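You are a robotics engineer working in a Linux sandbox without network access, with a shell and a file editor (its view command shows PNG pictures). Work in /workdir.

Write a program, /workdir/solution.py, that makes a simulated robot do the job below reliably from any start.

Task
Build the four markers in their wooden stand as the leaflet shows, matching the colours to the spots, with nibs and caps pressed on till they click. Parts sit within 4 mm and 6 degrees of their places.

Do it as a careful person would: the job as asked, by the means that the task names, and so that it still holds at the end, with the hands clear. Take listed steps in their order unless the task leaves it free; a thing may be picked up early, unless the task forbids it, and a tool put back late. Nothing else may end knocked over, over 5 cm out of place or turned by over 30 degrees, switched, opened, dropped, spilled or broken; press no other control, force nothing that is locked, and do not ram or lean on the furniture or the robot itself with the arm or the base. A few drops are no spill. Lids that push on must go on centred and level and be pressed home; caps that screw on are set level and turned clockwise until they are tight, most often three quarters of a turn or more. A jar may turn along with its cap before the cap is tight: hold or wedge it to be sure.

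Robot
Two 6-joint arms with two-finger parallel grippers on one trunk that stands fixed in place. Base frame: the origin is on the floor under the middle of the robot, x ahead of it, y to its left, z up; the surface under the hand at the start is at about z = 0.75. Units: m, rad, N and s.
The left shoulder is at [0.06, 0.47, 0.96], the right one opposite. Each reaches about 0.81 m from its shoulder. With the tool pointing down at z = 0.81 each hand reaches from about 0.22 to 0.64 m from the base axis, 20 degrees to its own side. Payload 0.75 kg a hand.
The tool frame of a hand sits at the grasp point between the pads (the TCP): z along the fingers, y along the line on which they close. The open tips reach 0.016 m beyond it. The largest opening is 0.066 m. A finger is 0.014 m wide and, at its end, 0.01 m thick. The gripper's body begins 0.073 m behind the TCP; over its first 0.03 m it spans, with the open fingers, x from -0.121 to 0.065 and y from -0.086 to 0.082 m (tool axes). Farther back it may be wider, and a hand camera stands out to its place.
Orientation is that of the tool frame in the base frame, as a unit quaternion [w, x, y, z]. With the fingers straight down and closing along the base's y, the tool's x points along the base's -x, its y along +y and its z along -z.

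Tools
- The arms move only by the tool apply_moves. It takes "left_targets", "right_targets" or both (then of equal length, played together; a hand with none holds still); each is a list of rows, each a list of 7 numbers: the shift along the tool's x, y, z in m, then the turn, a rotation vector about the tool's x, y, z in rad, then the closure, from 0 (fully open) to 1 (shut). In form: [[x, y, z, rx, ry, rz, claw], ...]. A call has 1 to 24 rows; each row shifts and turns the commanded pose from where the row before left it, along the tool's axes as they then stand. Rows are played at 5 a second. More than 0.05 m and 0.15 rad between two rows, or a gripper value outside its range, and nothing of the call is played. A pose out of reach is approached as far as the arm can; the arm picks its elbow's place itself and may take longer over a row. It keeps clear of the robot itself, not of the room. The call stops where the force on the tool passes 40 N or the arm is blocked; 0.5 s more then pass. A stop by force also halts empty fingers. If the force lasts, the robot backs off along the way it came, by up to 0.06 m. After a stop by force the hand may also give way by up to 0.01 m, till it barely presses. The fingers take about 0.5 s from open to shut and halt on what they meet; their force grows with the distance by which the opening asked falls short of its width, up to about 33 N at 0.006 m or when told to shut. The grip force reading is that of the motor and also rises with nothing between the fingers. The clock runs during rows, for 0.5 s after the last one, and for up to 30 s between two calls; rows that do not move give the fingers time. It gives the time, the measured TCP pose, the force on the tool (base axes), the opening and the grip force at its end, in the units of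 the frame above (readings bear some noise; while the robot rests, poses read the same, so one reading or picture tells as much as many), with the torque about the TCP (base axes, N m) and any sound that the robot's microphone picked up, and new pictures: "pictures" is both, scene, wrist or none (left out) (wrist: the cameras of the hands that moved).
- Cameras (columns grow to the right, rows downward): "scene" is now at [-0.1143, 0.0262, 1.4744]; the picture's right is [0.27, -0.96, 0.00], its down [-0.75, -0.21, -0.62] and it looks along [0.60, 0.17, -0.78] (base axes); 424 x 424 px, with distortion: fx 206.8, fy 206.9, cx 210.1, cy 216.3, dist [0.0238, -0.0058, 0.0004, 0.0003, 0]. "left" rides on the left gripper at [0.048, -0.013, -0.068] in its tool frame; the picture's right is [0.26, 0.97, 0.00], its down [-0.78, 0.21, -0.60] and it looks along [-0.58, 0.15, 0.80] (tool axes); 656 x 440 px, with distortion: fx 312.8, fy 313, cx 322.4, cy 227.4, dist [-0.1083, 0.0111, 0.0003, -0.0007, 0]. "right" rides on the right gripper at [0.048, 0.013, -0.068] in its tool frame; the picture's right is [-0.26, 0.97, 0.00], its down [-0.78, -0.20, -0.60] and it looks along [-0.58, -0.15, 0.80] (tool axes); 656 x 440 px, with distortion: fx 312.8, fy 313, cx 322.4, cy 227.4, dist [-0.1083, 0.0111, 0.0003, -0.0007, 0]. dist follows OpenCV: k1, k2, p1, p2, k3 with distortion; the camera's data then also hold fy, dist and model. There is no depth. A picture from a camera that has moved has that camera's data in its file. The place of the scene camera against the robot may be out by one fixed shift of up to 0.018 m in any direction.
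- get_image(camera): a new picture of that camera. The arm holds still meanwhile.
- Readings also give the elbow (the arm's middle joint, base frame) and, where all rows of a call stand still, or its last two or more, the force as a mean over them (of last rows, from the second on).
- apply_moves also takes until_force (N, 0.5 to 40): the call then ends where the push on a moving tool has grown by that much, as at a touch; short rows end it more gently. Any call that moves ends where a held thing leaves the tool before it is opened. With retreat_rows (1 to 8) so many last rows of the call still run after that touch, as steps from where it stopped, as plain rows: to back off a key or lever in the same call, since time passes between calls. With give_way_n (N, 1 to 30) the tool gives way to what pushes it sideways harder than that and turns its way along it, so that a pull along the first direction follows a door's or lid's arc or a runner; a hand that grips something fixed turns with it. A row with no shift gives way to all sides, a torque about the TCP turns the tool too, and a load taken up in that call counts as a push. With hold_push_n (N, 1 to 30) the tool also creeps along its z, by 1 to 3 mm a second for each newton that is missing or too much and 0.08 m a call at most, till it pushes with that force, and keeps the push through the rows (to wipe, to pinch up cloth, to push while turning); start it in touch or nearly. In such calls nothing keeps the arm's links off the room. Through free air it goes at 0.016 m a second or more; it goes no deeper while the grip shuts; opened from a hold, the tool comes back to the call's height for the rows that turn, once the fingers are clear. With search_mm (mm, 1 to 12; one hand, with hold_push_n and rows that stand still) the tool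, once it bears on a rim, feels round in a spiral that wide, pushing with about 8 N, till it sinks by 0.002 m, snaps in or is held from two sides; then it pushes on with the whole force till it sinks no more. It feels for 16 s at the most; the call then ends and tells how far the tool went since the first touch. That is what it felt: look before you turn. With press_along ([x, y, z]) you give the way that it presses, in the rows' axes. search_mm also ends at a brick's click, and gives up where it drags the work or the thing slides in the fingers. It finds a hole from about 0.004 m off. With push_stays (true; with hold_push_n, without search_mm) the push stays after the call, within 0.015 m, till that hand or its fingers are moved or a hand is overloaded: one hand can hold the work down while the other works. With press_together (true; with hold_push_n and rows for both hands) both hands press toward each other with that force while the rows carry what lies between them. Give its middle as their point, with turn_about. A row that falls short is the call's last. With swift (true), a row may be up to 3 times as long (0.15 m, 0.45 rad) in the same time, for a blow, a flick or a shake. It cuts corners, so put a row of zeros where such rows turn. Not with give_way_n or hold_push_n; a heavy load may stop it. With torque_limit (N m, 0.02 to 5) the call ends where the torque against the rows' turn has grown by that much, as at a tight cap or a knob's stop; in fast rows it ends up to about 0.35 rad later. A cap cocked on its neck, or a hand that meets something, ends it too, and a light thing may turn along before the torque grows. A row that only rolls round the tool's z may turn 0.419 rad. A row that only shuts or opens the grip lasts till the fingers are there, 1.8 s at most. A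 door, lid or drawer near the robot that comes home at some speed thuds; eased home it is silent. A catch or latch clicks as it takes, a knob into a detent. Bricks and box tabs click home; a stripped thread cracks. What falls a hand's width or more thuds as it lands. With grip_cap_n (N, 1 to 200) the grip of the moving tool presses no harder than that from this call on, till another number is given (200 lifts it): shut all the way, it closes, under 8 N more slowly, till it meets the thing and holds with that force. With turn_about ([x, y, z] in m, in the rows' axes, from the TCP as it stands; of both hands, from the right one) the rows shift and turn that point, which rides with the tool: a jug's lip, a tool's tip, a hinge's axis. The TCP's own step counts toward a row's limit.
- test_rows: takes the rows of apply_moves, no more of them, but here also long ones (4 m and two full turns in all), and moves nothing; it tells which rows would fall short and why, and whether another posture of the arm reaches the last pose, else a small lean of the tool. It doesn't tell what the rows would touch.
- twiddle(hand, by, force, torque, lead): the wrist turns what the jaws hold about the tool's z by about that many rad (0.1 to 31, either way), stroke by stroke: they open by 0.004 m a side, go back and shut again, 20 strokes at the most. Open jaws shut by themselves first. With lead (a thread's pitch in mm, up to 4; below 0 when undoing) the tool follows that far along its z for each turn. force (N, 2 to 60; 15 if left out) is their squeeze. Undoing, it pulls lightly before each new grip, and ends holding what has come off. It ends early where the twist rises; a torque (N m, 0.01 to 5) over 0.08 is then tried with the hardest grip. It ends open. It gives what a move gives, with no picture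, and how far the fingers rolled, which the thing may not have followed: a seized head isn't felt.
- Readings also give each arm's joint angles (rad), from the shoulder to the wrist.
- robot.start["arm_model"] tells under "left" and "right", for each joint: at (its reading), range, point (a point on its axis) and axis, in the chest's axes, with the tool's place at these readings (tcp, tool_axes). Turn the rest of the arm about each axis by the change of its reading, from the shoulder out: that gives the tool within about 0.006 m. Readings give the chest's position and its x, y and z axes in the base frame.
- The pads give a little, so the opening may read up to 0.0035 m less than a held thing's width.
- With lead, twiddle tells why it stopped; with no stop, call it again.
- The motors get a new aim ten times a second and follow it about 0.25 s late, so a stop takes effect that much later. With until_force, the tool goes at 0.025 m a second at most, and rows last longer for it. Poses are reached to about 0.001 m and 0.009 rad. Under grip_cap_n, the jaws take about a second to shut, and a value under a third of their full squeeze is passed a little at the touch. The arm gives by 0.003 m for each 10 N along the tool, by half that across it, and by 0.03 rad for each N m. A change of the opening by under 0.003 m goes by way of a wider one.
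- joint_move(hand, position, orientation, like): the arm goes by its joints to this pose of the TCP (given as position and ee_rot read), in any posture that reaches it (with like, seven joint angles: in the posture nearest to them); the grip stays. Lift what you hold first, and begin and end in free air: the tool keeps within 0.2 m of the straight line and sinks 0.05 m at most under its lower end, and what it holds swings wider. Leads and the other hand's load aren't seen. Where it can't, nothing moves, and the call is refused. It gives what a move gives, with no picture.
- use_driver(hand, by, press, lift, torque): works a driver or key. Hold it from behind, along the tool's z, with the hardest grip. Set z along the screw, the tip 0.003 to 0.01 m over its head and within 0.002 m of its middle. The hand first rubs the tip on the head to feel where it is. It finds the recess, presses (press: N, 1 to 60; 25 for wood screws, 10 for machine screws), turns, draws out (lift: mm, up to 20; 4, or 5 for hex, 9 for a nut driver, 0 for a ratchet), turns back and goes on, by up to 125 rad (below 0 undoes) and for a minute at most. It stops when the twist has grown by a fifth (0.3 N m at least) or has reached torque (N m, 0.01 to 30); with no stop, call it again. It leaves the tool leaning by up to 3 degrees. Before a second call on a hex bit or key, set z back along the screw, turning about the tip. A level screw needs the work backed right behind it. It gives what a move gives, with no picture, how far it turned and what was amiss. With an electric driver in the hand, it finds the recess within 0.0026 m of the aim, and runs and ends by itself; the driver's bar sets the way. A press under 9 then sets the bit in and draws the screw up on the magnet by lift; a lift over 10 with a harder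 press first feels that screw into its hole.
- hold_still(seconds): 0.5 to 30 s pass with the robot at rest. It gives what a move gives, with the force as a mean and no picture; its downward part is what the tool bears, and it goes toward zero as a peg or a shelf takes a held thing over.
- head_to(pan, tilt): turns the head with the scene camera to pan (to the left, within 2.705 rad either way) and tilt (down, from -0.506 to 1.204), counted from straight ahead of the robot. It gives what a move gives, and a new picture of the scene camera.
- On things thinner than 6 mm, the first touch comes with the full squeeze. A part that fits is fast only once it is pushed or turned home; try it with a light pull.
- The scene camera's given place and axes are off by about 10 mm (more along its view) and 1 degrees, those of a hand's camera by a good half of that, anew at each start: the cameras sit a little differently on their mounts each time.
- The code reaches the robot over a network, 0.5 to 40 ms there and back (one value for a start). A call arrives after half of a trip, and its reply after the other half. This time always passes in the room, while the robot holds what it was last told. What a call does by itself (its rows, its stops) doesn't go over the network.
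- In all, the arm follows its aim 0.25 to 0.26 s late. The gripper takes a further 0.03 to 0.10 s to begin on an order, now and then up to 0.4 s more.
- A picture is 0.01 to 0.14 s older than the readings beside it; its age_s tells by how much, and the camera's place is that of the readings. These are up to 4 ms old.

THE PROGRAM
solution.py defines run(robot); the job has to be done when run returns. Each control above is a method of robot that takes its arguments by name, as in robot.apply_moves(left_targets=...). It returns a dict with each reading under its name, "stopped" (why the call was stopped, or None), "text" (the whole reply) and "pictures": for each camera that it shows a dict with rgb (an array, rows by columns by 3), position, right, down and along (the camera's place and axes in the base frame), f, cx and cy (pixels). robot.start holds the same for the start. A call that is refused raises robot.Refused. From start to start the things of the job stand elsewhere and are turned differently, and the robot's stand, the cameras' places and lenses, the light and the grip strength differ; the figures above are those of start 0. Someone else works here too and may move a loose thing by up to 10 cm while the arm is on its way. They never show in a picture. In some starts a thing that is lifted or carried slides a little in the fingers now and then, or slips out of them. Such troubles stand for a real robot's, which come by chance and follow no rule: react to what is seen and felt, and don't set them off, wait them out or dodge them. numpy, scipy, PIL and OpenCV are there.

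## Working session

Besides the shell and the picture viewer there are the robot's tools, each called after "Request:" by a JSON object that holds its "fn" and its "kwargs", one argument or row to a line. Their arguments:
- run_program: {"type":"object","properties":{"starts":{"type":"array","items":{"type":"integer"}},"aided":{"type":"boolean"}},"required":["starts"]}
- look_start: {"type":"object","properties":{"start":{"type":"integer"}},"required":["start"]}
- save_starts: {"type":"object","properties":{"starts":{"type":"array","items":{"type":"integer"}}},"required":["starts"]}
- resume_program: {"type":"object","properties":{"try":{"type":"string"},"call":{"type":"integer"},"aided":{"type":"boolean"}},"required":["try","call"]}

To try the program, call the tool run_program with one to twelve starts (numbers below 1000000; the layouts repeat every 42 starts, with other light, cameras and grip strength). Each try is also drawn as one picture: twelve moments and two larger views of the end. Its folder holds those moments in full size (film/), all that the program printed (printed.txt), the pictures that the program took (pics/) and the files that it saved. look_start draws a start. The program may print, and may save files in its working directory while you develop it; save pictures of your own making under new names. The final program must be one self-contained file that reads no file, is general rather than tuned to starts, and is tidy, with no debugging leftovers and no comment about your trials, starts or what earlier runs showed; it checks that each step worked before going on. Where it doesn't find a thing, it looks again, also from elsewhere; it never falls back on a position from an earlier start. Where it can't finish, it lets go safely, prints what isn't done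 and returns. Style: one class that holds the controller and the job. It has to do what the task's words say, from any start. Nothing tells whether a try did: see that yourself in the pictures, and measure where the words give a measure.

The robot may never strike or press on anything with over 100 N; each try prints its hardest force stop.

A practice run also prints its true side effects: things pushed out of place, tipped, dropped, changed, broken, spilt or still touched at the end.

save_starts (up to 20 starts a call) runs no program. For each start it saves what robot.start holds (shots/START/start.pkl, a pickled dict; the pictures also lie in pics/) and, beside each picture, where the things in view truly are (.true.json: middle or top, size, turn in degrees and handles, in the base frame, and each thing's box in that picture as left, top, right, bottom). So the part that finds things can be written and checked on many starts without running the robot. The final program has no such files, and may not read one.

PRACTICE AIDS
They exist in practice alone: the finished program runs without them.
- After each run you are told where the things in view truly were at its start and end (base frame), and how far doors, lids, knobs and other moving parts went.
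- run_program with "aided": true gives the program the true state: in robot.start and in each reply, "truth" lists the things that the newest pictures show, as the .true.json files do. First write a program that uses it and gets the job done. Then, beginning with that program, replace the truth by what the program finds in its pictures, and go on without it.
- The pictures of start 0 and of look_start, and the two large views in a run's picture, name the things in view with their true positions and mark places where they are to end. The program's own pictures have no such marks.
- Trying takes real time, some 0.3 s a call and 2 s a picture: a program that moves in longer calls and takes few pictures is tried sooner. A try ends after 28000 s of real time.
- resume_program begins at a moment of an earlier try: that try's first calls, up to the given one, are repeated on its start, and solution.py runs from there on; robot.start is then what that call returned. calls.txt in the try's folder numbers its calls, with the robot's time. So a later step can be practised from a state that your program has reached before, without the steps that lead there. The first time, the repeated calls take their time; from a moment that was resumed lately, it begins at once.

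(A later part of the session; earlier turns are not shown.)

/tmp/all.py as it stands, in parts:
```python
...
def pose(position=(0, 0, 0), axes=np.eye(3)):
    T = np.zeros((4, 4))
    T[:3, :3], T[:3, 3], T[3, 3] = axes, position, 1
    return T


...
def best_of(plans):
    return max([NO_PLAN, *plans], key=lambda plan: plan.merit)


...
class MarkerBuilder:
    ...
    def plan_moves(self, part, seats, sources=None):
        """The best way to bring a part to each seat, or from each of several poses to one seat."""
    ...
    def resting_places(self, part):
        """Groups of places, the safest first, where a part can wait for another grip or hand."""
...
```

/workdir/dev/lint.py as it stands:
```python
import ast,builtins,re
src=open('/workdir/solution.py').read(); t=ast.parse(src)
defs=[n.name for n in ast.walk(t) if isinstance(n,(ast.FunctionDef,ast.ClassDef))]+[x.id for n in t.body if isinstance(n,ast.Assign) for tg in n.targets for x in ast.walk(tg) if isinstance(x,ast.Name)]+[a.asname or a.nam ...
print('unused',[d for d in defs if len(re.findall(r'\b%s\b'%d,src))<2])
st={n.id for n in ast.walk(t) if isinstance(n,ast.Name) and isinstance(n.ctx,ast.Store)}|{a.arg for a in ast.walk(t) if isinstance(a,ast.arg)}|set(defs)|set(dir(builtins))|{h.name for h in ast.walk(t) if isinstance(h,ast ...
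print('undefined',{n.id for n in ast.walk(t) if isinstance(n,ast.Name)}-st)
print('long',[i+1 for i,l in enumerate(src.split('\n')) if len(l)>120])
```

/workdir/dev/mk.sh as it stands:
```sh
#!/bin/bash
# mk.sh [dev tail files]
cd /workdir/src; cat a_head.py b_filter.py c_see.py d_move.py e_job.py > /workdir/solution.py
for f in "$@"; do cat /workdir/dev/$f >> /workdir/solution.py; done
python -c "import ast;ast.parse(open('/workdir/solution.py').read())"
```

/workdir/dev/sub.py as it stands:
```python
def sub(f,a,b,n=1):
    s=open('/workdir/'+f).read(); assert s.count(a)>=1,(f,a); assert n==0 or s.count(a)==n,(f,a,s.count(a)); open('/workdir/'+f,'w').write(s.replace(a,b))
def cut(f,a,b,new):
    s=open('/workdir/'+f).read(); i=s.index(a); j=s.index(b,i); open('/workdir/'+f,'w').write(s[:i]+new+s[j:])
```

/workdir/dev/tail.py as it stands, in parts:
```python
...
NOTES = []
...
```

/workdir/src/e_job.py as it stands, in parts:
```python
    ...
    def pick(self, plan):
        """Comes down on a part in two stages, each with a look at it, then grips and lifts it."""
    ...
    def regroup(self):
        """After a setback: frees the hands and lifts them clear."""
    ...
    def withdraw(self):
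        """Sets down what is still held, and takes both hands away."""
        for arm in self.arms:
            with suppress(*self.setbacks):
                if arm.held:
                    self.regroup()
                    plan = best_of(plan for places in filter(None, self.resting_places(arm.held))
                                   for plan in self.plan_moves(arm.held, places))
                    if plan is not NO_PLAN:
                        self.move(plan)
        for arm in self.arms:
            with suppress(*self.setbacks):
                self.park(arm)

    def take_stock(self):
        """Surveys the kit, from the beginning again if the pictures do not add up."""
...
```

Request:
{"fn": "run_program", "kwargs": {
  "starts": [8022,8031,8036,8037,8023,8025,8027,8029,8026,8030,8033,8034],
  "aided": true
}}

```text
start 8022: the program ran to its end; ended at 1018 s after 671 calls; force stops 0; side effects: none; picture: runs/060_start8022/film.png
truly, at the start (base frame, m): marker stand middle [0.46, 0.142, 0.768], turned 144.0 degrees; orange marker barrel middle [0.462, 0.368, 0.775], turned -89.0 degrees; orange ink cartridge middle [0.52, -0.055, 0.802], turned -90.0 degrees; purple marker barrel middle [0.462, 0.472, 0.775], turned -87.0 degrees; purple ink cartridge middle [0.52, -0.155, 0.802], turned -90.0 degrees; green marker barrel middle [0.46, 0.325, 0.775], turned -86.0 degrees; green ink cartridge middle [0.52, -0.005, 0.802], turned -90.0 degrees; blue marker barrel middle [0.465, 0.409, 0.775], turned -87.0 degrees; blue ink cartridge middle [0.52, -0.105, 0.802], turned -90.0 degrees; marker nib middle [0.46, -0.005, 0.797], turned -90.0 degrees; orange round cap middle [0.4, -0.155, 0.789], turned -90.0 degrees; marker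 nib middle [0.46, -0.055, 0.797], turned -90.0 degrees; purple round cap middle [0.4, -0.105, 0.789], turned -90.0 degrees; marker nib middle [0.46, -0.105, 0.797], turned -90.0 degrees; green round cap middle [0.4, -0.055, 0.789], turned -90.0 degrees; marker nib middle [0.46, -0.155, 0.797], turned -90.0 degrees
truly, at the end (base frame, m): marker stand middle [0.462, 0.14, 0.768], turned 145.0 degrees; orange marker barrel middle [0.524, 0.087, 0.802], turned -125.0 degrees; purple marker barrel middle [0.48, 0.118, 0.802], turned -125.0 degrees; green marker barrel middle [0.436, 0.149, 0.802], turned -126.0 degrees; blue marker barrel middle [0.392, 0.181, 0.802], turned -125.0 degrees; marker nib middle [0.524, 0.087, 0.865], turned -81.0 degrees; orange round cap middle [0.524, 0.087, 0.883], turned -95.0 degrees; marker nib middle [0.48, 0.118, 0.865], turned -66.0 degrees; purple round cap middle [0.48, 0.118, 0.883], turned -141.0 degrees; green round cap middle [0.436, 0.149, 0.883], turned -81.0 degrees; marker nib middle [0.436, 0.149, 0.865], turned -95.0 degrees; blue round cap middle [0.392, 0.181, 0.883], turned -65.0 degrees; wooden pumpkin middle [0.41, 0.63, 0.775], turned -90.0 degrees; crimper frame middle [0.433, -0.535, 0.803], turned -90.0 degrees; plywood bat middle [0.458, 0.622, 0.772], turned -90.0 degrees; wooden pumpkin middle [0.41, 0.69, 0.775], turned -90.0 degrees
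SUMMARY ['#503 the nib did not go in']
t=1018 calls=671 cpu=231

start 8031: the program ran to its end; ended at 1014 s after 651 calls; force stops 0; side effects: none; picture: runs/060_start8031/film.png
truly, at the start (base frame, m): marker stand middle [0.394, 0.144, 0.768], turned 28.0 degrees; orange marker barrel middle [0.362, 0.375, 0.775], turned -90.0 degrees; orange ink cartridge middle [0.42, -0.055, 0.802], turned -90.0 degrees; purple marker barrel middle [0.362, 0.475, 0.775], turned -90.0 degrees; purple ink cartridge middle [0.42, -0.155, 0.802], turned -90.0 degrees; green marker barrel middle [0.356, 0.329, 0.775], turned -93.0 degrees; green ink cartridge middle [0.42, -0.005, 0.802], turned -90.0 degrees; blue marker barrel middle [0.357, 0.416, 0.775], turned -94.0 degrees; blue ink cartridge middle [0.42, -0.105, 0.802], turned -90.0 degrees; marker nib middle [0.36, -0.005, 0.797], turned -90.0 degrees; orange round cap middle [0.3, -0.155, 0.789], turned -90.0 degrees; marker nib middle [0.36, -0.055, 0.797], turned -90.0 degrees; purple round cap middle [0.3, -0.105, 0.789], turned -90.0 degrees; marker nib middle [0.36, -0.105, 0.797], turned -90.0 degrees; green round cap middle [0.3, -0.055, 0.789], turned -90.0 degrees; marker nib middle [0.36, -0.155, 0.797], turned -90.0 degrees
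truly, at the end (base frame, m): marker stand middle [0.395, 0.144, 0.768], turned 29.0 degrees; orange marker barrel middle [0.32, 0.112, 0.802], turned -151.0 degrees; purple marker barrel middle [0.368, 0.137, 0.802], turned -151.0 degrees; green marker barrel middle [0.415, 0.163, 0.802], turned -151.0 degrees; blue marker barrel middle [0.463, 0.189, 0.802], turned -151.0 degrees; marker nib middle [0.32, 0.112, 0.865], turned -107.0 degrees; orange round cap middle [0.32, 0.112, 0.883], turned 59.0 degrees; marker nib middle [0.368, 0.137, 0.865], turned -76.0 degrees; purple round cap middle [0.368, 0.137, 0.883], turned -75.0 degrees; marker nib middle [0.463, 0.189, 0.865], turned -32.0 degrees; green round cap middle [0.415, 0.163, 0.883], turned -91.0 degrees; marker nib middle [0.415, 0.163, 0.865], turned -61.0 degrees; blue round cap middle [0.463, 0.189, 0.883], turned -62.0 degrees; wooden pumpkin middle [0.31, 0.63, 0.775], turned -90.0 degrees; plywood bat middle [0.358, 0.622, 0.772], turned -90.0 degrees; plywood ghost middle [0.4, 0.62, 0.788], turned -90.0 degrees
SUMMARY []
t=1014 calls=651 cpu=230

start 8036: the program ran to its end; ended at 1014 s after 668 calls; force stops 0; side effects: none; picture: runs/060_start8036/film.png
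truly, at the start (base frame, m): marker stand middle [0.519, 0.164, 0.768], turned -110.0 degrees; orange marker barrel middle [0.458, 0.363, 0.775], turned -91.0 degrees; orange ink cartridge middle [0.52, -0.055, 0.802], turned -90.0 degrees; purple marker barrel middle [0.462, 0.475, 0.775], turned -90.0 degrees; purple ink cartridge middle [0.52, -0.155, 0.802], turned -90.0 degrees; green marker barrel middle [0.462, 0.325, 0.775], turned -90.0 degrees; green ink cartridge middle [0.52, -0.005, 0.802], turned -90.0 degrees; blue marker barrel middle [0.463, 0.428, 0.775], turned -90.0 degrees; blue ink cartridge middle [0.52, -0.105, 0.802], turned -90.0 degrees; marker nib middle [0.46, -0.005, 0.797], turned -90.0 degrees; orange round cap middle [0.4, -0.155, 0.789], turned -90.0 degrees; marker nib middle [0.46, -0.055, 0.797], turned -90.0 degrees; purple round cap middle [0.4, -0.105, 0.789], turned -90.0 degrees; marker nib middle [0.46, -0.105, 0.797], turned -90.0 degrees; green round cap middle [0.4, -0.055, 0.789], turned -90.0 degrees; marker nib middle [0.46, -0.155, 0.797], turned -90.0 degrees
truly, at the end (base frame, m): marker stand middle [0.522, 0.161, 0.768], turned -109.0 degrees; orange marker barrel middle [0.556, 0.234, 0.802], turned -109.0 degrees; purple marker barrel middle [0.538, 0.183, 0.802], turned -109.0 degrees; green marker barrel middle [0.52, 0.132, 0.802], turned -109.0 degrees; blue marker barrel middle [0.502, 0.082, 0.802], turned -109.0 degrees; marker nib middle [0.556, 0.234, 0.865], turned -79.0 degrees; orange round cap middle [0.556, 0.234, 0.883], turned -94.0 degrees; marker nib middle [0.52, 0.132, 0.865], turned -50.0 degrees; purple round cap middle [0.538, 0.183, 0.883], turned -63.0 degrees; marker nib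 middle [0.538, 0.183, 0.865], turned -64.0 degrees; green round cap middle [0.52, 0.132, 0.883], turned -64.0 degrees; marker nib middle [0.502, 0.082, 0.865], turned -154.0 degrees; blue round cap middle [0.502, 0.082, 0.883], turned -64.0 degrees; wooden pumpkin middle [0.41, 0.63, 0.775], turned -90.0 degrees; crimper frame middle [0.433, -0.535, 0.803], turned -90.0 degrees; plywood bat middle [0.458, 0.622, 0.772], turned -90.0 degrees
SUMMARY []
t=1014 calls=668 cpu=245

start 8037: the program ran to its end; ended at 1111 s after 681 calls; force stops 0; side effects: none; picture: runs/060_start8037/film.png
truly, at the start (base frame, m): marker stand middle [0.288, 0.229, 0.768], turned -104.0 degrees; orange marker barrel middle [0.362, 0.425, 0.775], turned -90.0 degrees; orange ink cartridge middle [0.42, -0.005, 0.802], turned -90.0 degrees; purple marker barrel middle [0.364, 0.516, 0.775], turned -84.0 degrees; purple ink cartridge middle [0.42, -0.105, 0.802], turned -90.0 degrees; green marker barrel middle [0.357, 0.383, 0.775], turned -94.0 degrees; green ink cartridge middle [0.42, 0.045, 0.802], turned -90.0 degrees; blue marker barrel middle [0.362, 0.475, 0.775], turned -90.0 degrees; blue ink cartridge middle [0.42, -0.055, 0.802], turned -90.0 degrees; marker nib middle [0.36, 0.045, 0.797], turned -90.0 degrees; orange round cap middle [0.3, -0.105, 0.789], turned -90.0 degrees; marker nib middle [0.36, -0.005, 0.797], turned -90.0 degrees; purple round cap middle [0.3, -0.055, 0.789], turned -90.0 degrees; marker nib middle [0.36, -0.055, 0.797], turned -90.0 degrees; green round cap middle [0.3, -0.005, 0.789], turned -90.0 degrees; marker nib middle [0.36, -0.105, 0.797], turned -90.0 degrees
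truly, at the end (base frame, m): marker stand middle [0.289, 0.229, 0.768], turned -104.0 degrees; orange marker barrel middle [0.316, 0.306, 0.802], turned 166.0 degrees; purple marker barrel middle [0.303, 0.254, 0.802], turned 166.0 degrees; green marker barrel middle [0.29, 0.2, 0.802], turned 166.0 degrees; blue marker barrel middle [0.276, 0.149, 0.802], turned 166.0 degrees; marker nib middle [0.276, 0.149, 0.865], turned -103.0 degrees; orange round cap middle [0.316, 0.306, 0.883], turned 74.0 degrees; marker nib middle [0.316, 0.306, 0.865], turned 75.0 degrees; purple round cap middle [0.303, 0.254, 0.883], turned 31.0 degrees; marker nib middle [0.303, 0.254, 0.865], turned 150.0 degrees; green round cap middle [0.29, 0.2, 0.883], turned -60.0 degrees; marker nib middle [0.29, 0.2, 0.865], turned 180.0 degrees; blue round cap middle [0.276, 0.149, 0.883], turned 47.0 degrees; hand wheel middle [0.29, -0.676, 0.78], turned -131.0 degrees; crimper frame middle [0.333, -0.485, 0.803], turned -90.0 degrees; rubber roller middle [0.365, -0.691, 0.773], turned 180.0 degrees
SUMMARY []
t=1111 calls=681 cpu=230

start 8023: the program ran to its end; ended at 1086 s after 673 calls; force stops 0; side effects: none; picture: runs/060_start8023/film.png
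truly, at the start (base frame, m): marker stand middle [0.362, 0.207, 0.768], turned 16.0 degrees; orange marker barrel middle [0.312, 0.425, 0.775], turned -90.0 degrees; orange ink cartridge middle [0.37, -0.005, 0.802], turned -90.0 degrees; purple marker barrel middle [0.312, 0.516, 0.775], turned -86.0 degrees; purple ink cartridge middle [0.37, -0.105, 0.802], turned -90.0 degrees; green marker barrel middle [0.312, 0.375, 0.775], turned -90.0 degrees; green ink cartridge middle [0.37, 0.045, 0.802], turned -90.0 degrees; blue marker barrel middle [0.312, 0.475, 0.775], turned -90.0 degrees; blue ink cartridge middle [0.37, -0.055, 0.802], turned -90.0 degrees; marker nib middle [0.31, 0.045, 0.797], turned -90.0 degrees; orange round cap middle [0.25, -0.105, 0.789], turned -90.0 degrees; marker nib middle [0.31, -0.005, 0.797], turned -90.0 degrees; purple round cap middle [0.25, -0.055, 0.789], turned -90.0 degrees; marker nib middle [0.31, -0.055, 0.797], turned -90.0 degrees; green round cap middle [0.25, -0.005, 0.789], turned -90.0 degrees; marker nib middle [0.31, -0.105, 0.797], turned -90.0 degrees
truly, at the end (base frame, m): marker stand middle [0.362, 0.208, 0.768], turned 16.0 degrees; orange marker barrel middle [0.282, 0.193, 0.802], turned -164.0 degrees; purple marker barrel middle [0.334, 0.208, 0.802], turned -164.0 degrees; green marker barrel middle [0.386, 0.223, 0.802], turned -164.0 degrees; blue marker barrel middle [0.438, 0.238, 0.802], turned -164.0 degrees; marker nib middle [0.438, 0.238, 0.865], turned -44.0 degrees; orange round cap middle [0.282, 0.193, 0.883], turned -76.0 degrees; marker nib middle [0.386, 0.223, 0.865], turned -45.0 degrees; purple round cap middle [0.334, 0.208, 0.883], turned 90.0 degrees; green round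 cap middle [0.386, 0.223, 0.883], turned 105.0 degrees; marker nib middle [0.334, 0.208, 0.865], turned 90.0 degrees; blue round cap middle [0.438, 0.238, 0.883], turned -178.0 degrees; tall tree middle [0.392, 0.666, 0.809], turned -90.0 degrees; plywood ghost middle [0.35, 0.67, 0.788], turned -90.0 degrees; crimper frame middle [0.283, -0.485, 0.803], turned -90.0 degrees; plywood moon middle [0.434, 0.71, 0.815], turned -90.0 degrees
SUMMARY []
t=1086 calls=673 cpu=245

start 8025: the program ran to its end; ended at 1076 s after 683 calls; force stops 0; side effects: none; picture: runs/060_start8025/film.png
truly, at the start (base frame, m): marker stand middle [0.372, 0.086, 0.768], turned -123.0 degrees; orange marker barrel middle [0.356, 0.267, 0.775], turned -94.0 degrees; orange ink cartridge middle [0.42, -0.155, 0.802], turned -90.0 degrees; purple marker barrel middle [0.361, 0.367, 0.775], turned -89.0 degrees; purple ink cartridge middle [0.42, -0.255, 0.802], turned -90.0 degrees; green marker barrel middle [0.362, 0.225, 0.775], turned -90.0 degrees; green ink cartridge middle [0.42, -0.105, 0.802], turned -90.0 degrees; blue marker barrel middle [0.361, 0.313, 0.775], turned -90.0 degrees; blue ink cartridge middle [0.42, -0.205, 0.802], turned -90.0 degrees; marker nib middle [0.36, -0.105, 0.797], turned -90.0 degrees; orange round cap middle [0.3, -0.255, 0.789], turned -90.0 degrees; marker nib middle [0.36, -0.155, 0.797], turned -90.0 degrees; purple round cap middle [0.3, -0.205, 0.789], turned -90.0 degrees; marker nib middle [0.36, -0.205, 0.797], turned -90.0 degrees; green round cap middle [0.3, -0.155, 0.789], turned -90.0 degrees; marker nib middle [0.36, -0.255, 0.797], turned -90.0 degrees
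truly, at the end (base frame, m): marker stand middle [0.373, 0.084, 0.768], turned -124.0 degrees; orange marker barrel middle [0.425, 0.147, 0.802], turned -124.0 degrees; purple marker barrel middle [0.395, 0.103, 0.802], turned -124.0 degrees; green marker barrel middle [0.365, 0.057, 0.802], turned -124.0 degrees; blue marker barrel middle [0.335, 0.013, 0.802], turned -124.0 degrees; marker nib middle [0.425, 0.147, 0.865], turned -49.0 degrees; orange round cap middle [0.425, 0.147, 0.883], turned -78.0 degrees; marker nib middle [0.395, 0.103, 0.865], turned 130.0 degrees; purple round cap middle [0.395, 0.103, 0.883], turned 131.0 degrees; marker nib middle [0.365, 0.057, 0.865], turned 161.0 degrees; green round cap middle [0.365, 0.057, 0.883], turned 56.0 degrees; marker nib middle [0.335, 0.013, 0.865], turned 144.0 degrees; blue round cap middle [0.335, 0.013, 0.883], turned 54.0 degrees; wooden pumpkin middle [0.31, 0.59, 0.775], turned -90.0 degrees; wooden pumpkin middle [0.31, 0.53, 0.775], turned -90.0 degrees; plywood gravestone middle [0.358, 0.602, 0.779], turned -90.0 degrees
SUMMARY []
t=1076 calls=683 cpu=240

start 8027: the program ran to its end; ended at 992 s after 645 calls; force stops 0; side effects: none; picture: runs/060_start8027/film.png
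truly, at the start (base frame, m): marker stand middle [0.367, 0.113, 0.768], turned 45.0 degrees; orange marker barrel middle [0.363, 0.335, 0.775], turned -92.0 degrees; orange ink cartridge middle [0.42, -0.105, 0.802], turned -90.0 degrees; purple marker barrel middle [0.354, 0.436, 0.775], turned -91.0 degrees; purple ink cartridge middle [0.42, -0.205, 0.802], turned -90.0 degrees; green marker barrel middle [0.36, 0.282, 0.775], turned -93.0 degrees; green ink cartridge middle [0.42, -0.055, 0.802], turned -90.0 degrees; blue marker barrel middle [0.362, 0.375, 0.775], turned -90.0 degrees; blue ink cartridge middle [0.42, -0.155, 0.802], turned -90.0 degrees; marker nib middle [0.36, -0.055, 0.797], turned -90.0 degrees; orange round cap middle [0.3, -0.205, 0.789], turned -90.0 degrees; marker nib middle [0.36, -0.105, 0.797], turned -90.0 degrees; purple round cap middle [0.3, -0.155, 0.789], turned -90.0 degrees; marker nib middle [0.36, -0.155, 0.797], turned -90.0 degrees; green round cap middle [0.3, -0.105, 0.789], turned -90.0 degrees; marker nib middle [0.36, -0.205, 0.797], turned -90.0 degrees
truly, at the end (base frame, m): marker stand middle [0.368, 0.113, 0.768], turned 44.0 degrees; orange marker barrel middle [0.305, 0.062, 0.802], turned -135.0 degrees; purple marker barrel middle [0.344, 0.099, 0.802], turned -137.0 degrees; green marker barrel middle [0.382, 0.137, 0.802], turned -136.0 degrees; blue marker barrel middle [0.421, 0.175, 0.802], turned -136.0 degrees; marker nib middle [0.382, 0.137, 0.865], turned -61.0 degrees; orange round cap middle [0.305, 0.062, 0.883], turned 75.0 degrees; marker nib middle [0.421, 0.175, 0.865], turned -138.0 degrees; purple round cap middle [0.344, 0.099, 0.883], turned 58.0 degrees; marker nib middle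 [0.305, 0.062, 0.865], turned 165.0 degrees; green round cap middle [0.382, 0.137, 0.883], turned -76.0 degrees; marker nib middle [0.344, 0.099, 0.865], turned 148.0 degrees; blue round cap middle [0.421, 0.175, 0.883], turned -76.0 degrees; wooden pumpkin middle [0.31, 0.58, 0.775], turned -90.0 degrees; plywood bat middle [0.358, 0.572, 0.772], turned -90.0 degrees; plywood ghost middle [0.4, 0.57, 0.788], turned -90.0 degrees
SUMMARY []
t=992 calls=645 cpu=227

start 8029: the program ran to its end; ended at 1040 s after 681 calls; force stops 0; side effects: none; picture: runs/060_start8029/film.png
truly, at the start (base frame, m): marker stand middle [0.343, 0.08, 0.768], turned -27.0 degrees; orange marker barrel middle [0.312, 0.275, 0.775], turned -90.0 degrees; orange ink cartridge middle [0.37, -0.155, 0.802], turned -90.0 degrees; purple marker barrel middle [0.317, 0.38, 0.775], turned -92.0 degrees; purple ink cartridge middle [0.37, -0.255, 0.802], turned -90.0 degrees; green marker barrel middle [0.31, 0.235, 0.775], turned -92.0 degrees; green ink cartridge middle [0.37, -0.105, 0.802], turned -90.0 degrees; blue marker barrel middle [0.306, 0.318, 0.775], turned -86.0 degrees; blue ink cartridge middle [0.37, -0.205, 0.802], turned -90.0 degrees; marker nib middle [0.31, -0.105, 0.797], turned -90.0 degrees; orange round cap middle [0.25, -0.255, 0.789], turned -90.0 degrees; marker nib middle [0.31, -0.155, 0.797], turned -90.0 degrees; purple round cap middle [0.25, -0.205, 0.789], turned -90.0 degrees; marker nib middle [0.31, -0.205, 0.797], turned -90.0 degrees; green round cap middle [0.25, -0.155, 0.789], turned -90.0 degrees; marker nib middle [0.31, -0.255, 0.797], turned -90.0 degrees
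truly, at the end (base frame, m): marker stand middle [0.345, 0.079, 0.768], turned -27.0 degrees; orange marker barrel middle [0.276, 0.122, 0.802], turned 153.0 degrees; purple marker barrel middle [0.324, 0.098, 0.802], turned -117.0 degrees; green marker barrel middle [0.372, 0.073, 0.802], turned -117.0 degrees; blue marker barrel middle [0.42, 0.048, 0.802], turned -117.0 degrees; marker nib middle [0.42, 0.048, 0.865], turned -59.0 degrees; orange round cap middle [0.276, 0.122, 0.883], turned 63.0 degrees; marker nib middle [0.276, 0.122, 0.865], turned 152.0 degrees; purple round cap middle [0.324, 0.098, 0.883], turned 63.0 degrees; marker nib middle [0.372, 0.073, 0.865], turned 122.0 degrees; green round cap middle [0.372, 0.073, 0.883], turned 123.0 degrees; marker nib middle [0.324, 0.098, 0.865], turned 93.0 degrees; blue round cap middle [0.42, 0.048, 0.883], turned -74.0 degrees; plywood moon middle [0.434, 0.56, 0.815], turned -90.0 degrees; forked tree middle [0.392, 0.602, 0.809], turned -90.0 degrees; tall tree middle [0.392, 0.516, 0.809], turned -90.0 degrees
SUMMARY []
t=1040 calls=681 cpu=228

start 8026: the program ran to its end; ended at 1062 s after 672 calls; force stops 0; side effects: none; picture: runs/060_start8026/film.png
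truly, at the start (base frame, m): marker stand middle [0.363, 0.125, 0.768], turned 93.0 degrees; orange marker barrel middle [0.359, 0.33, 0.775], turned -95.0 degrees; orange ink cartridge middle [0.42, -0.105, 0.802], turned -90.0 degrees; purple marker barrel middle [0.36, 0.416, 0.775], turned -90.0 degrees; purple ink cartridge middle [0.42, -0.205, 0.802], turned -90.0 degrees; green marker barrel middle [0.362, 0.275, 0.775], turned -90.0 degrees; green ink cartridge middle [0.42, -0.055, 0.802], turned -90.0 degrees; blue marker barrel middle [0.362, 0.375, 0.775], turned -90.0 degrees; blue ink cartridge middle [0.42, -0.155, 0.802], turned -90.0 degrees; marker nib middle [0.36, -0.055, 0.797], turned -90.0 degrees; orange round cap middle [0.3, -0.205, 0.789], turned -90.0 degrees; marker nib middle [0.36, -0.105, 0.797], turned -90.0 degrees; purple round cap middle [0.3, -0.155, 0.789], turned -90.0 degrees; marker nib middle [0.36, -0.155, 0.797], turned -90.0 degrees; green round cap middle [0.3, -0.105, 0.789], turned -90.0 degrees; marker nib middle [0.36, -0.205, 0.797], turned -90.0 degrees
truly, at the end (base frame, m): marker stand middle [0.363, 0.123, 0.768], turned 93.0 degrees; orange marker barrel middle [0.36, 0.042, 0.802], turned -178.0 degrees; purple marker barrel middle [0.358, 0.096, 0.802], turned -177.0 degrees; green marker barrel middle [0.355, 0.149, 0.802], turned -177.0 degrees; blue marker barrel middle [0.352, 0.203, 0.802], turned -87.0 degrees; marker nib middle [0.355, 0.149, 0.865], turned -133.0 degrees; orange round cap middle [0.36, 0.042, 0.883], turned 47.0 degrees; marker nib middle [0.352, 0.203, 0.865], turned 151.0 degrees; purple round cap middle [0.358, 0.096, 0.883], turned 61.0 degrees; marker nib middle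 [0.358, 0.096, 0.865], turned 151.0 degrees; green round cap middle [0.355, 0.149, 0.883], turned 152.0 degrees; marker nib middle [0.36, 0.042, 0.865], turned 78.0 degrees; blue round cap middle [0.352, 0.203, 0.883], turned -88.0 degrees; wooden pumpkin middle [0.31, 0.58, 0.775], turned -90.0 degrees; plywood bat middle [0.358, 0.572, 0.772], turned -90.0 degrees; plywood ghost middle [0.4, 0.57, 0.788], turned -90.0 degrees
SUMMARY []
t=1062 calls=672 cpu=230

start 8030: the program ran to its end; ended at 1086 s after 688 calls; force stops 0; side effects: none; picture: runs/060_start8030/film.png
truly, at the start (base frame, m): marker stand middle [0.354, 0.151, 0.768], turned -1.0 degrees; orange marker barrel middle [0.362, 0.375, 0.775], turned -90.0 degrees; orange ink cartridge middle [0.42, -0.055, 0.802], turned -90.0 degrees; purple marker barrel middle [0.358, 0.473, 0.775], turned -90.0 degrees; purple ink cartridge middle [0.42, -0.155, 0.802], turned -90.0 degrees; green marker barrel middle [0.36, 0.334, 0.775], turned -93.0 degrees; green ink cartridge middle [0.42, -0.005, 0.802], turned -90.0 degrees; blue marker barrel middle [0.362, 0.425, 0.775], turned -90.0 degrees; blue ink cartridge middle [0.42, -0.105, 0.802], turned -90.0 degrees; marker nib middle [0.36, -0.005, 0.797], turned -90.0 degrees; orange round cap middle [0.3, -0.155, 0.789], turned -90.0 degrees; marker nib middle [0.36, -0.055, 0.797], turned -90.0 degrees; purple round cap middle [0.3, -0.105, 0.789], turned -90.0 degrees; marker nib middle [0.36, -0.105, 0.797], turned -90.0 degrees; green round cap middle [0.3, -0.055, 0.789], turned -90.0 degrees; marker nib middle [0.36, -0.155, 0.797], turned -90.0 degrees
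truly, at the end (base frame, m): marker stand middle [0.354, 0.151, 0.768], turned -1.0 degrees; orange marker barrel middle [0.274, 0.159, 0.802], turned -2.0 degrees; purple marker barrel middle [0.328, 0.159, 0.802], turned 179.0 degrees; green marker barrel middle [0.382, 0.158, 0.802], turned -91.0 degrees; blue marker barrel middle [0.436, 0.157, 0.802], turned -91.0 degrees; marker nib middle [0.436, 0.157, 0.865], turned -91.0 degrees; orange round cap middle [0.273, 0.159, 0.883], turned -48.0 degrees; marker nib middle [0.382, 0.158, 0.865], turned -91.0 degrees; purple round cap middle [0.328, 0.159, 0.883], turned -76.0 degrees; marker nib middle [0.328, 0.159, 0.865], turned -62.0 degrees; green round cap middle [0.382, 0.158, 0.883], turned -61.0 degrees; marker nib middle [0.274, 0.159, 0.865], turned 163.0 degrees; blue round cap middle [0.436, 0.157, 0.883], turned -76.0 degrees; crimper frame middle [0.333, -0.535, 0.803], turned -90.0 degrees; wooden pumpkin middle [0.31, 0.63, 0.775], turned -90.0 degrees; tall tree middle [0.442, 0.616, 0.809], turned -90.0 degrees
SUMMARY []
t=1086 calls=688 cpu=246

start 8033: the program ran to its end; ended at 978 s after 648 calls; force stops 0; side effects: none; picture: runs/060_start8033/film.png
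truly, at the start (base frame, m): marker stand middle [0.397, 0.053, 0.768], turned -14.0 degrees; orange marker barrel middle [0.362, 0.325, 0.775], turned -90.0 degrees; orange ink cartridge middle [0.42, -0.105, 0.802], turned -90.0 degrees; purple marker barrel middle [0.356, 0.424, 0.775], turned -85.0 degrees; purple ink cartridge middle [0.42, -0.205, 0.802], turned -90.0 degrees; green marker barrel middle [0.364, 0.278, 0.775], turned -82.0 degrees; green ink cartridge middle [0.42, -0.055, 0.802], turned -90.0 degrees; blue marker barrel middle [0.362, 0.375, 0.775], turned -90.0 degrees; blue ink cartridge middle [0.42, -0.155, 0.802], turned -90.0 degrees; marker nib middle [0.36, -0.055, 0.797], turned -90.0 degrees; orange round cap middle [0.3, -0.205, 0.789], turned -90.0 degrees; marker nib middle [0.36, -0.105, 0.797], turned -90.0 degrees; purple round cap middle [0.3, -0.155, 0.789], turned -90.0 degrees; marker nib middle [0.36, -0.155, 0.797], turned -90.0 degrees; green round cap middle [0.3, -0.105, 0.789], turned -90.0 degrees; marker nib middle [0.36, -0.205, 0.797], turned -90.0 degrees
truly, at the end (base frame, m): marker stand middle [0.399, 0.053, 0.768], turned -14.0 degrees; orange marker barrel middle [0.322, 0.08, 0.802], turned -104.0 degrees; purple marker barrel middle [0.374, 0.067, 0.802], turned -105.0 degrees; green marker barrel middle [0.427, 0.054, 0.802], turned 165.0 degrees; blue marker barrel middle [0.479, 0.04, 0.802], turned -104.0 degrees; marker nib middle [0.479, 0.04, 0.865], turned -59.0 degrees; orange round cap middle [0.322, 0.08, 0.883], turned 135.0 degrees; marker nib middle [0.427, 0.054, 0.865], turned -61.0 degrees; purple round cap middle [0.374, 0.067, 0.883], turned 59.0 degrees; green round cap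 middle [0.427, 0.054, 0.883], turned -75.0 degrees; blue round cap middle [0.479, 0.04, 0.883], turned -75.0 degrees; wooden pumpkin middle [0.31, 0.58, 0.775], turned -90.0 degrees; plywood bat middle [0.358, 0.572, 0.772], turned -90.0 degrees; plywood ghost middle [0.4, 0.57, 0.788], turned -90.0 degrees; tall tree middle [0.442, 0.566, 0.809], turned -90.0 degrees; plywood moon middle [0.484, 0.61, 0.815], turned -90.0 degrees
SUMMARY []
t=978 calls=648 cpu=232

start 8034: the program ran to its end; ended at 986 s after 645 calls; force stops 0; side effects: none; picture: runs/060_start8034/film.png
truly, at the start (base frame, m): marker stand middle [0.478, 0.053, 0.768], turned 91.0 degrees; orange marker barrel middle [0.362, 0.276, 0.775], turned -85.0 degrees; orange ink cartridge middle [0.42, -0.155, 0.802], turned -90.0 degrees; purple marker barrel middle [0.36, 0.384, 0.775], turned -88.0 degrees; purple ink cartridge middle [0.42, -0.255, 0.802], turned -90.0 degrees; green marker barrel middle [0.362, 0.225, 0.775], turned -90.0 degrees; green ink cartridge middle [0.42, -0.105, 0.802], turned -90.0 degrees; blue marker barrel middle [0.362, 0.331, 0.775], turned -93.0 degrees; blue ink cartridge middle [0.42, -0.205, 0.802], turned -90.0 degrees; marker nib middle [0.36, -0.105, 0.797], turned -90.0 degrees; orange round cap middle [0.3, -0.255, 0.789], turned -90.0 degrees; marker nib middle [0.36, -0.155, 0.797], turned -90.0 degrees; purple round cap middle [0.3, -0.205, 0.789], turned -90.0 degrees; marker nib middle [0.36, -0.205, 0.797], turned -90.0 degrees; green round cap middle [0.3, -0.155, 0.789], turned -90.0 degrees; marker nib middle [0.36, -0.255, 0.797], turned -90.0 degrees
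truly, at the end (base frame, m): marker stand middle [0.479, 0.051, 0.768], turned 91.0 degrees; orange marker barrel middle [0.474, -0.03, 0.802], turned -179.0 degrees; purple marker barrel middle [0.473, 0.024, 0.802], turned -178.0 degrees; green marker barrel middle [0.471, 0.079, 0.802], turned -89.0 degrees; blue marker barrel middle [0.47, 0.132, 0.802], turned -90.0 degrees; marker nib middle [0.473, 0.024, 0.865], turned -74.0 degrees; orange round cap middle [0.474, -0.03, 0.883], turned 63.0 degrees; marker nib middle [0.471, 0.079, 0.865], turned 122.0 degrees; purple round cap middle [0.473, 0.024, 0.883], turned 135.0 degrees; marker nib middle [0.47, 0.132, 0.865], turned 150.0 degrees; green round cap middle [0.471, 0.079, 0.883], turned 60.0 degrees; marker nib middle [0.474, -0.03, 0.865], turned 150.0 degrees; blue round cap middle [0.47, 0.132, 0.883], turned -39.0 degrees; wooden pumpkin middle [0.31, 0.53, 0.775], turned -90.0 degrees; wooden pumpkin middle [0.31, 0.59, 0.775], turned -90.0 degrees; plywood gravestone middle [0.358, 0.602, 0.779], turned -90.0 degrees
SUMMARY []
t=986 calls=645 cpu=221
```

```bash
cd /workdir; tail -5 solution.py; grep -n "did not go in" -B22 -A22 runs/060_start8022/dev.txt | cut -c1-190
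```

```text
    except Exception: print(traceback.format_exc()[-700:])
    finally: print('SUMMARY', [l for l in NOTES]); pickle.dump(B.robot.log, open('log.pkl', 'wb')); print('t=%.0f calls=%d cpu=%.0f' % (B.robot.t, B.robot.n, time.process_time()))
RESUME=None
def main(B):
    B.work()
176-  LOWER #461 est miss [-0.7 -0.0]
177- #462 steer miss[-1.3 0.2 1.3] rot[-0.3 0.5 -0.3] F[-4.9, -6.1, 7.4] [-1.3 -0.0 0.3]
178-   #463 None ['heard: snap']
179- #463 steer miss[0.4 1.0 3.9] rot[0.1 0.0 -0.2] F[-0.4, -2.4, 6.6] [0.5 1.0 -0.1]
180- #468 look l jump[-0.0 -0.1 -0.0] RY SY n13 miss [] nib e[-1.0 0.9 0.2] z88 t0 sh0.74 stan e[-1.9 1.6 -0.2] z0 t0
181-MOVE #468 nib right tilt 55 h 26 drop 0 hole 3 merit 1.29 t=719
182- #476 look r jump[-0.9 -0.1 -1.7] RY SY n8 miss [] nib e[-1.4 2.0 0.6] z20 t0 sh0.77 stan e[-2.0 1.8 -0.2] z0 t0
183- #478 look r jump[0.3 0.4 0.2] RY SY n8 miss [] nib e[-1.3 2.1 0.6] z20 t0 sh0.71 stan e[-2.0 1.9 -0.2] z0 t0
184- #483 look r jump[-0.4 -0.2 -1.0] RY SY n5 miss [] nib e[-1.3 2.1 0.7] z44 t2 sh0.64 stan e[-2.1 1.9 -0.2] z0 t0
185- #490 look r jump[1.0 -0.2 1.2] R? S? n3 miss [] nib e[-2.2 1.1 -0.2] z163 t0 sh0.66 stan e[-2.1 1.9 -0.2] z0 t0
186- #491 look l jump[-0.2 -0.2 -0.3] R? SY n8 miss [] nib e[-1.6 1.2 0.2] z163 t0 sh0.61 stan e[-2.2 1.8 -0.1] z0 t0
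187- #493 look r jump[-0.2 0.3 0.9] R? SY n7 miss [] nib e[-1.5 1.9 -0.1] z121 t0 sh0.67 stan e[-2.2 1.7 -0.1] z0 t0
188- #494 look l jump[0.2 -0.0 0.2] R? SY n7 miss [] nib e[-1.4 2.0 0.7] z120 t0 sh0.5 stan e[-2.2 1.7 -0.1] z0 t0
189- #496 look l jump[-0.0 -0.1 -0.0] R? SY n6 miss ['orbarr'] nib e[-1.8 1.6 0.7] z96 t1 sh0.61 stan e[-2.2 1.7 -0.1] z0 t0
190-  LOWER #496 est miss [-0.6 -0.2]
191- #497 steer miss[-0.9 3.1 10.4] rot[-0.2 -1.1 -0.1] F[-0.5, -1.3, 7.1] [-0.6 3.4 9.4]
192- #498 steer miss[1.0 1.8 9.0] rot[-0.1 -0.8 -0.2] F[8.3, 22.5, -4.4] [1.7 -0.4 8.0]
193- #499 steer miss[1.9 1.0 9.8] rot[-0.0 -0.7 0.3] F[-7.5, -19.5, 4.9] [3.9 3.0 8.9]
194- #500 steer miss[0.8 0.7 8.1] rot[0.0 -0.5 -0.1] F[7.8, 21.5, -4.3] [-1.4 1.7 7.1]
195- #501 steer miss[-0.3 2.5 9.4] rot[-0.2 -0.9 -0.0] F[-7.0, -17.1, 6.3] [2.3 2.1 8.5]
196- #502 steer miss[0.9 1.1 9.0] rot[-0.0 -0.8 -0.1] F[8.6, 21.1, -4.3] [-0.7 -0.2 8.0]
197- #503 steer miss[0.9 0.8 9.8] rot[-0.1 -0.7 -0.5] F[-7.2, -19.9, 5.8] [0.8 3.4 8.8]
198:Setback: the nib did not go in
199-REGROUP #503
200-MOVE #505 nib right tilt 55 h 25 drop 0 hole 3 merit 1.27 t=784
201- #510 look r jump[0.3 -0.1 -0.5] R? S? n3 miss [] nib e[-2.4 1.8 -0.2] z164 t0 sh0.66 stan e[-2.3 1.7 -0.1] z0 t0
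202- #511 look l jump[0.0 -0.4 0.1] R? SY n11 miss [] nib e[-2.0 1.9 0.4] z164 t0 sh0.59 stan e[-2.3 1.6 -0.1] z0 t0
203- #513 look r jump[-0.3 0.3 0.2] R? SY n7 miss [] nib e[-1.2 1.1 0.3] z121 t0 sh0.67 stan e[-2.3 1.6 -0.1] z0 t0
204- #514 look l jump[0.2 0.4 -0.3] R? SY n9 miss [] nib e[-1.3 1.2 0.3] z121 t0 sh0.65 stan e[-2.3 1.6 -0.1] z0 t0
205- #516 look l jump[-0.3 0.0 -0.2] R? SY n8 miss [] nib e[-1.5 1.4 -0.3] z101 t0 sh0.64 stan e[-2.3 1.6 -0.1] z0 t0
206-  LOWER #516 est miss [-0.1 -0.0]
207- #517 steer miss[0.3 0.3 1.8] rot[-0.1 -0.3 -0.1] F[2.4, 6.0, 5.3] [0.4 0.4 0.8]
208- #518 steer miss[0.3 0.4 4.9] rot[-0.1 -0.4 -0.2] F[-2.8, -8.4, 7.1] [0.4 0.5 0.9]
209-   #519 None ['heard: snap']
210- #519 steer miss[0.8 1.0 8.2] rot[-0.1 -0.7 -0.3] F[-3.5, -9.4, 8.8] [1.0 1.2 1.2]
211- #524 look l jump[0.2 -0.1 0.4] R? SY n7 miss [] nib e[-2.0 1.5 0.2] z88 t0 sh0.65 stan e[-3.0 1.6 -0.1] z0 t0
212-MOVE #524 blcap left tilt 25 h 28 drop 0 hole 3 merit 1.87 t=808
213- #530 look l jump[0.4 -0.2 0.3] RY SY n2 miss [] blcap ? sh0.83 stan e[-2.7 1.6 -0.1] z0 t0
214- #532 look l jump[0.2 0.5 -0.6] RY SY n2 miss [] blcap ? sh0.83 stan e[-2.6 1.7 -0.1] z0 t0
215- #537 look l jump[0.2 0.2 -0.2] RY SY n1 miss [] blcap ? sh0.63 stan e[-2.6 1.7 -0.1] z0 t0
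216- #544 look l jump[-0.2 -0.1 0.2] RY SY n7 miss [] blcap ? sh0.67 stan e[-2.5 1.6 -0.1] z0 t0
217- #545 look r jump[0.9 -0.3 -0.1] R? SY n9 miss [] blcap ? sh0.86 stan e[-2.6 1.6 -0.1] z0 t0
218- #547 look l jump[0.3 -0.0 0.1] RY SY n6 miss [] blcap ? sh0.66 stan e[-2.6 1.7 -0.1] z0 t0
219- #548 look r jump[-0.3 -0.1 -0.4] R? SY n9 miss [] blcap ? sh0.88 stan e[-2.7 1.6 -0.1] z0 t0
220- #550 look r jump[0.5 -0.2 0.9] R? SY n9 miss [] blcap ? sh0.86 stan e[-2.7 1.7 -0.1] z0 t0
--
253- #621 steer miss[-0.1 0.5 -0.9] rot[-0.0 0.0 0.0] F[3.0, -1.0, 5.4] [-0.1 0.5 19.4]
254- #622 steer miss[-0.8 0.6 1.0] rot[-0.0 -0.1 -0.0] F[3.2, -2.0, 5.5] [-0.9 0.6 9.3]
255- #623 steer miss[-0.1 -0.4 2.0] rot[-0.2 -0.3 0.0] F[4.0, -1.6, 6.3] [-0.1 -0.5 1.0]
256-   #624 None ['heard: snap']
257- #624 steer miss[0.3 -0.4 3.9] rot[-0.3 -0.4 0.1] F[2.8, -0.3, 8.4] [0.4 -0.6 -0.1]
258- #629 look r jump[-0.2 0.1 0.1] RY SY n9 miss [] pucap e[-3.3 1.3 -0.1] z114 t0 sh0.83 stan e[-3.3 0.9 -0.1] z0 t0
259-MOVE #629 orcap right tilt 55 h 28 drop 0 hole 0 merit 1.54 t=961
260- #639 look r jump[-1.3 2.1 -0.1] RY SY n4 miss [] orcap e[-1.1 1.8 0.9] z20 t0 sh0.83 stan e[-3.0 1.0 -0.1] z0 t0
261- #641 look r jump[0.2 0.1 0.2] RY SY n1 miss [] orcap e[-1.1 1.7 0.9] z20 t0 sh0.8 stan e[-2.9 1.0 -0.1] z0 t0
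262- #646 look r jump[-0.2 0.2 -0.1] RY SY n3 miss [] orcap e[-0.5 2.2 1.2] z44 t0 sh0.83 stan e[-2.8 1.0 -0.1] z0 t0
263- #653 look r jump[-0.0 -0.0 0.0] R? S? n1 miss [] orcap e[-2.6 2.7 0.7] z173 t0 sh0.83 stan e[-2.8 1.0 -0.1] z0 t0
264- #654 look l jump[-0.5 -0.8 0.2] RY SY n5 miss [] orcap e[-2.4 2.7 0.6] z173 t0 sh0.79 stan e[-2.7 1.2 -0.1] z0 t0
265- #656 look r jump[0.7 -0.9 -1.1] R? S? n3 miss [] orcap e[-2.0 1.5 -0.6] z153 t0 sh0.8 stan e[-2.7 1.3 -0.1] z0 t0
266- #657 look l jump[0.0 0.3 -0.4] RY SY n5 miss [] orcap e[-1.9 1.5 0.5] z152 t0 sh0.78 stan e[-2.7 1.3 -0.1] z0 t0
267- #659 look l jump[-0.1 0.0 -0.1] RY SY n5 miss [] orcap e[-1.9 1.5 0.1] z144 t0 sh0.77 stan e[-2.7 1.3 -0.1] z0 t0
268-  LOWER #659 est miss [-0.3 -1.0]
269- #660 steer miss[0.0 0.7 0.9] rot[-0.2 -0.2 -0.0] F[1.9, 3.2, 4.9] [0.1 0.9 21.2]
270- #661 steer miss[-0.1 0.9 1.5] rot[-0.3 -0.4 0.0] F[2.4, 3.0, 4.7] [0.0 1.1 9.8]
271- #662 steer miss[-0.4 0.7 2.5] rot[-0.4 -0.5 -0.1] F[-3.4, -5.1, 5.4] [-0.3 0.9 1.5]
272-   #663 None ['heard: snap']
273- #663 steer miss[-0.0 0.8 4.8] rot[-0.3 -0.6 -0.2] F[-3.0, -3.5, 6.9] [0.2 1.0 0.8]
274- #668 look l jump[0.2 0.3 -0.3] RY SY n4 miss [] orcap e[-2.4 1.8 -0.3] z114 t0 sh0.86 stan e[-3.0 1.1 -0.1] z0 t0
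275:SUMMARY ['#503 the nib did not go in']
276-t=1018 calls=671 cpu=231
```

View /workdir/runs/060_start8022/film.png

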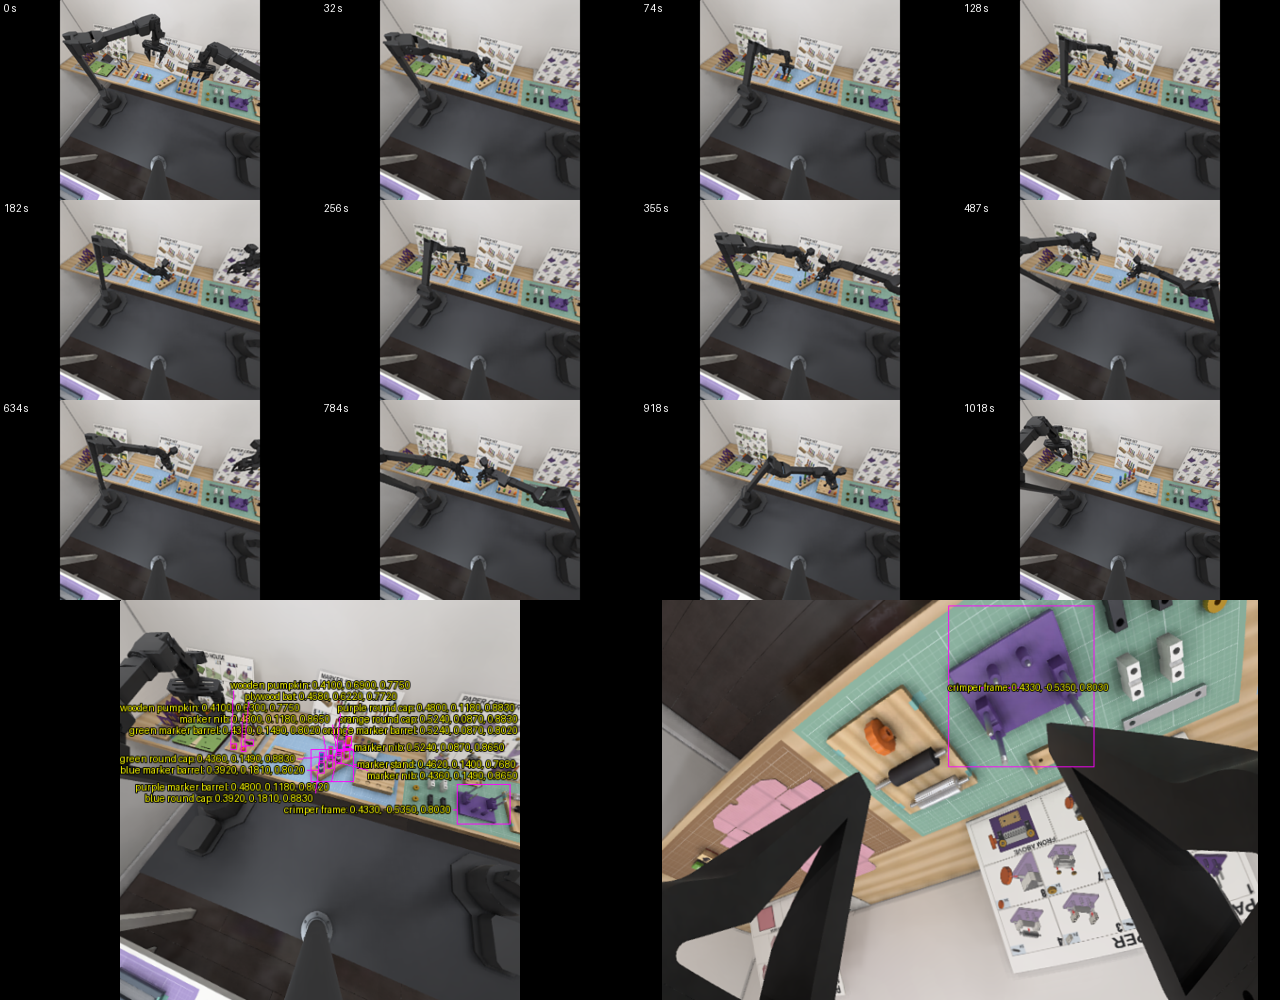

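```bash
cd /workdir/dev; python - <<'E'
from sub import *
sub('src/e_job.py','''        """Sets down what is still held, and takes both hands away."""
        for arm in self.arms:
            with suppress(*self.setbacks):
                if arm.held:
                    self.regroup()
''','''        """Sets down what is still held, in up to three attempts, and takes both hands away."""
        for arm in 3 * self.arms:
            with suppress(*self.setbacks):
                if arm.held:
                    self.regroup()
                    self.stand.confirmed = self.stand.T
''')
E
cat > x10.py <<'E'
RESUME=None
def main(B):
    B.take_stock()
    for kind in ('cap','cartridge','barrel'):
        part=[p for p in B.parts if p.kind==kind][1]
        plan=best_of(plan for places in filter(None,B.resting_places(part)) for plan in B.plan_moves(part,places))
        B.pick(plan)
        B.stand.confirmed=B.stand.T@pose([.03,0,0])
        B.withdraw()
        NOTES.append('%s held %s'%(kind,[bool(a.held) for a in B.arms]))
E
./mk.sh tail.py x10.py
```

```text
(no output)
```

Request:
{"fn": "run_program", "kwargs": {
  "starts": [8022],
  "aided": true
}}

```text
start 8022: the program ran to its end; ended at 237 s after 170 calls; force stops 0; side effects: none; picture: runs/061_start8022/film.png
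truly, at the start (base frame, m): marker stand middle [0.46, 0.142, 0.768], turned 144.0 degrees; orange marker barrel middle [0.462, 0.368, 0.775], turned -89.0 degrees; orange ink cartridge middle [0.52, -0.055, 0.802], turned -90.0 degrees; purple marker barrel middle [0.462, 0.472, 0.775], turned -87.0 degrees; purple ink cartridge middle [0.52, -0.155, 0.802], turned -90.0 degrees; green marker barrel middle [0.46, 0.325, 0.775], turned -86.0 degrees; green ink cartridge middle [0.52, -0.005, 0.802], turned -90.0 degrees; blue marker barrel middle [0.465, 0.409, 0.775], turned -87.0 degrees; blue ink cartridge middle [0.52, -0.105, 0.802], turned -90.0 degrees; marker nib middle [0.46, -0.005, 0.797], turned -90.0 degrees; orange round cap middle [0.4, -0.155, 0.789], turned -90.0 degrees; marker nib middle [0.46, -0.055, 0.797], turned -90.0 degrees; purple round cap middle [0.4, -0.105, 0.789], turned -90.0 degrees; marker nib middle [0.46, -0.105, 0.797], turned -90.0 degrees; green round cap middle [0.4, -0.055, 0.789], turned -90.0 degrees; marker nib middle [0.46, -0.155, 0.797], turned -90.0 degrees
truly, at the end (base frame, m): marker stand middle [0.46, 0.142, 0.768], turned 144.0 degrees; orange marker barrel middle [0.462, 0.368, 0.775], turned -89.0 degrees; orange ink cartridge middle [0.52, -0.055, 0.802], turned -90.0 degrees; purple marker barrel middle [0.44, 0.25, 0.794], turned -120.0 degrees; purple ink cartridge middle [0.52, -0.155, 0.802], turned -90.0 degrees; green marker barrel middle [0.46, 0.325, 0.775], turned -86.0 degrees; green ink cartridge middle [0.52, -0.005, 0.802], turned -90.0 degrees; blue marker barrel middle [0.465, 0.409, 0.775], turned -87.0 degrees; blue ink cartridge middle [0.52, -0.105, 0.802], turned -90.0 degrees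; marker nib middle [0.46, -0.005, 0.797], turned -90.0 degrees; orange round cap middle [0.4, -0.155, 0.789], turned -90.0 degrees; marker nib middle [0.46, -0.055, 0.797], turned -90.0 degrees; purple round cap middle [0.382, 0.073, 0.769], turned -105.0 degrees; marker nib middle [0.46, -0.105, 0.797], turned -90.0 degrees; green round cap middle [0.4, -0.055, 0.789], turned -90.0 degrees; marker nib middle [0.46, -0.155, 0.797], turned -90.0 degrees
SUMMARY ['cap held [False, False]', 'cartridge held [False, False]', 'barrel held [False, False]']
t=238 calls=170 cpu=43
```

```bash
cd /workdir/dev; ./mk.sh; python lint.py; cp ../solution.py solution_062.py; wc -l ../solution.py; grep -nE "truth|open\(|pickle|imwrite|print\(" ../solution.py; tail -4 ../solution.py
```

```text
unused ['run', '__init__', 'ORANGE', 'PURPLE', 'GREEN', 'BLUE']
undefined set()
long []
1753 ../solution.py
1709:                    print(f"Setback: {setback}")
1737:                print(f"Setback: {setback}")
1748:            print(f"Not finished, as {setback}. Not in place: {', '.join(missing)}.")


def run(robot):
    MarkerBuilder(robot).work()
```

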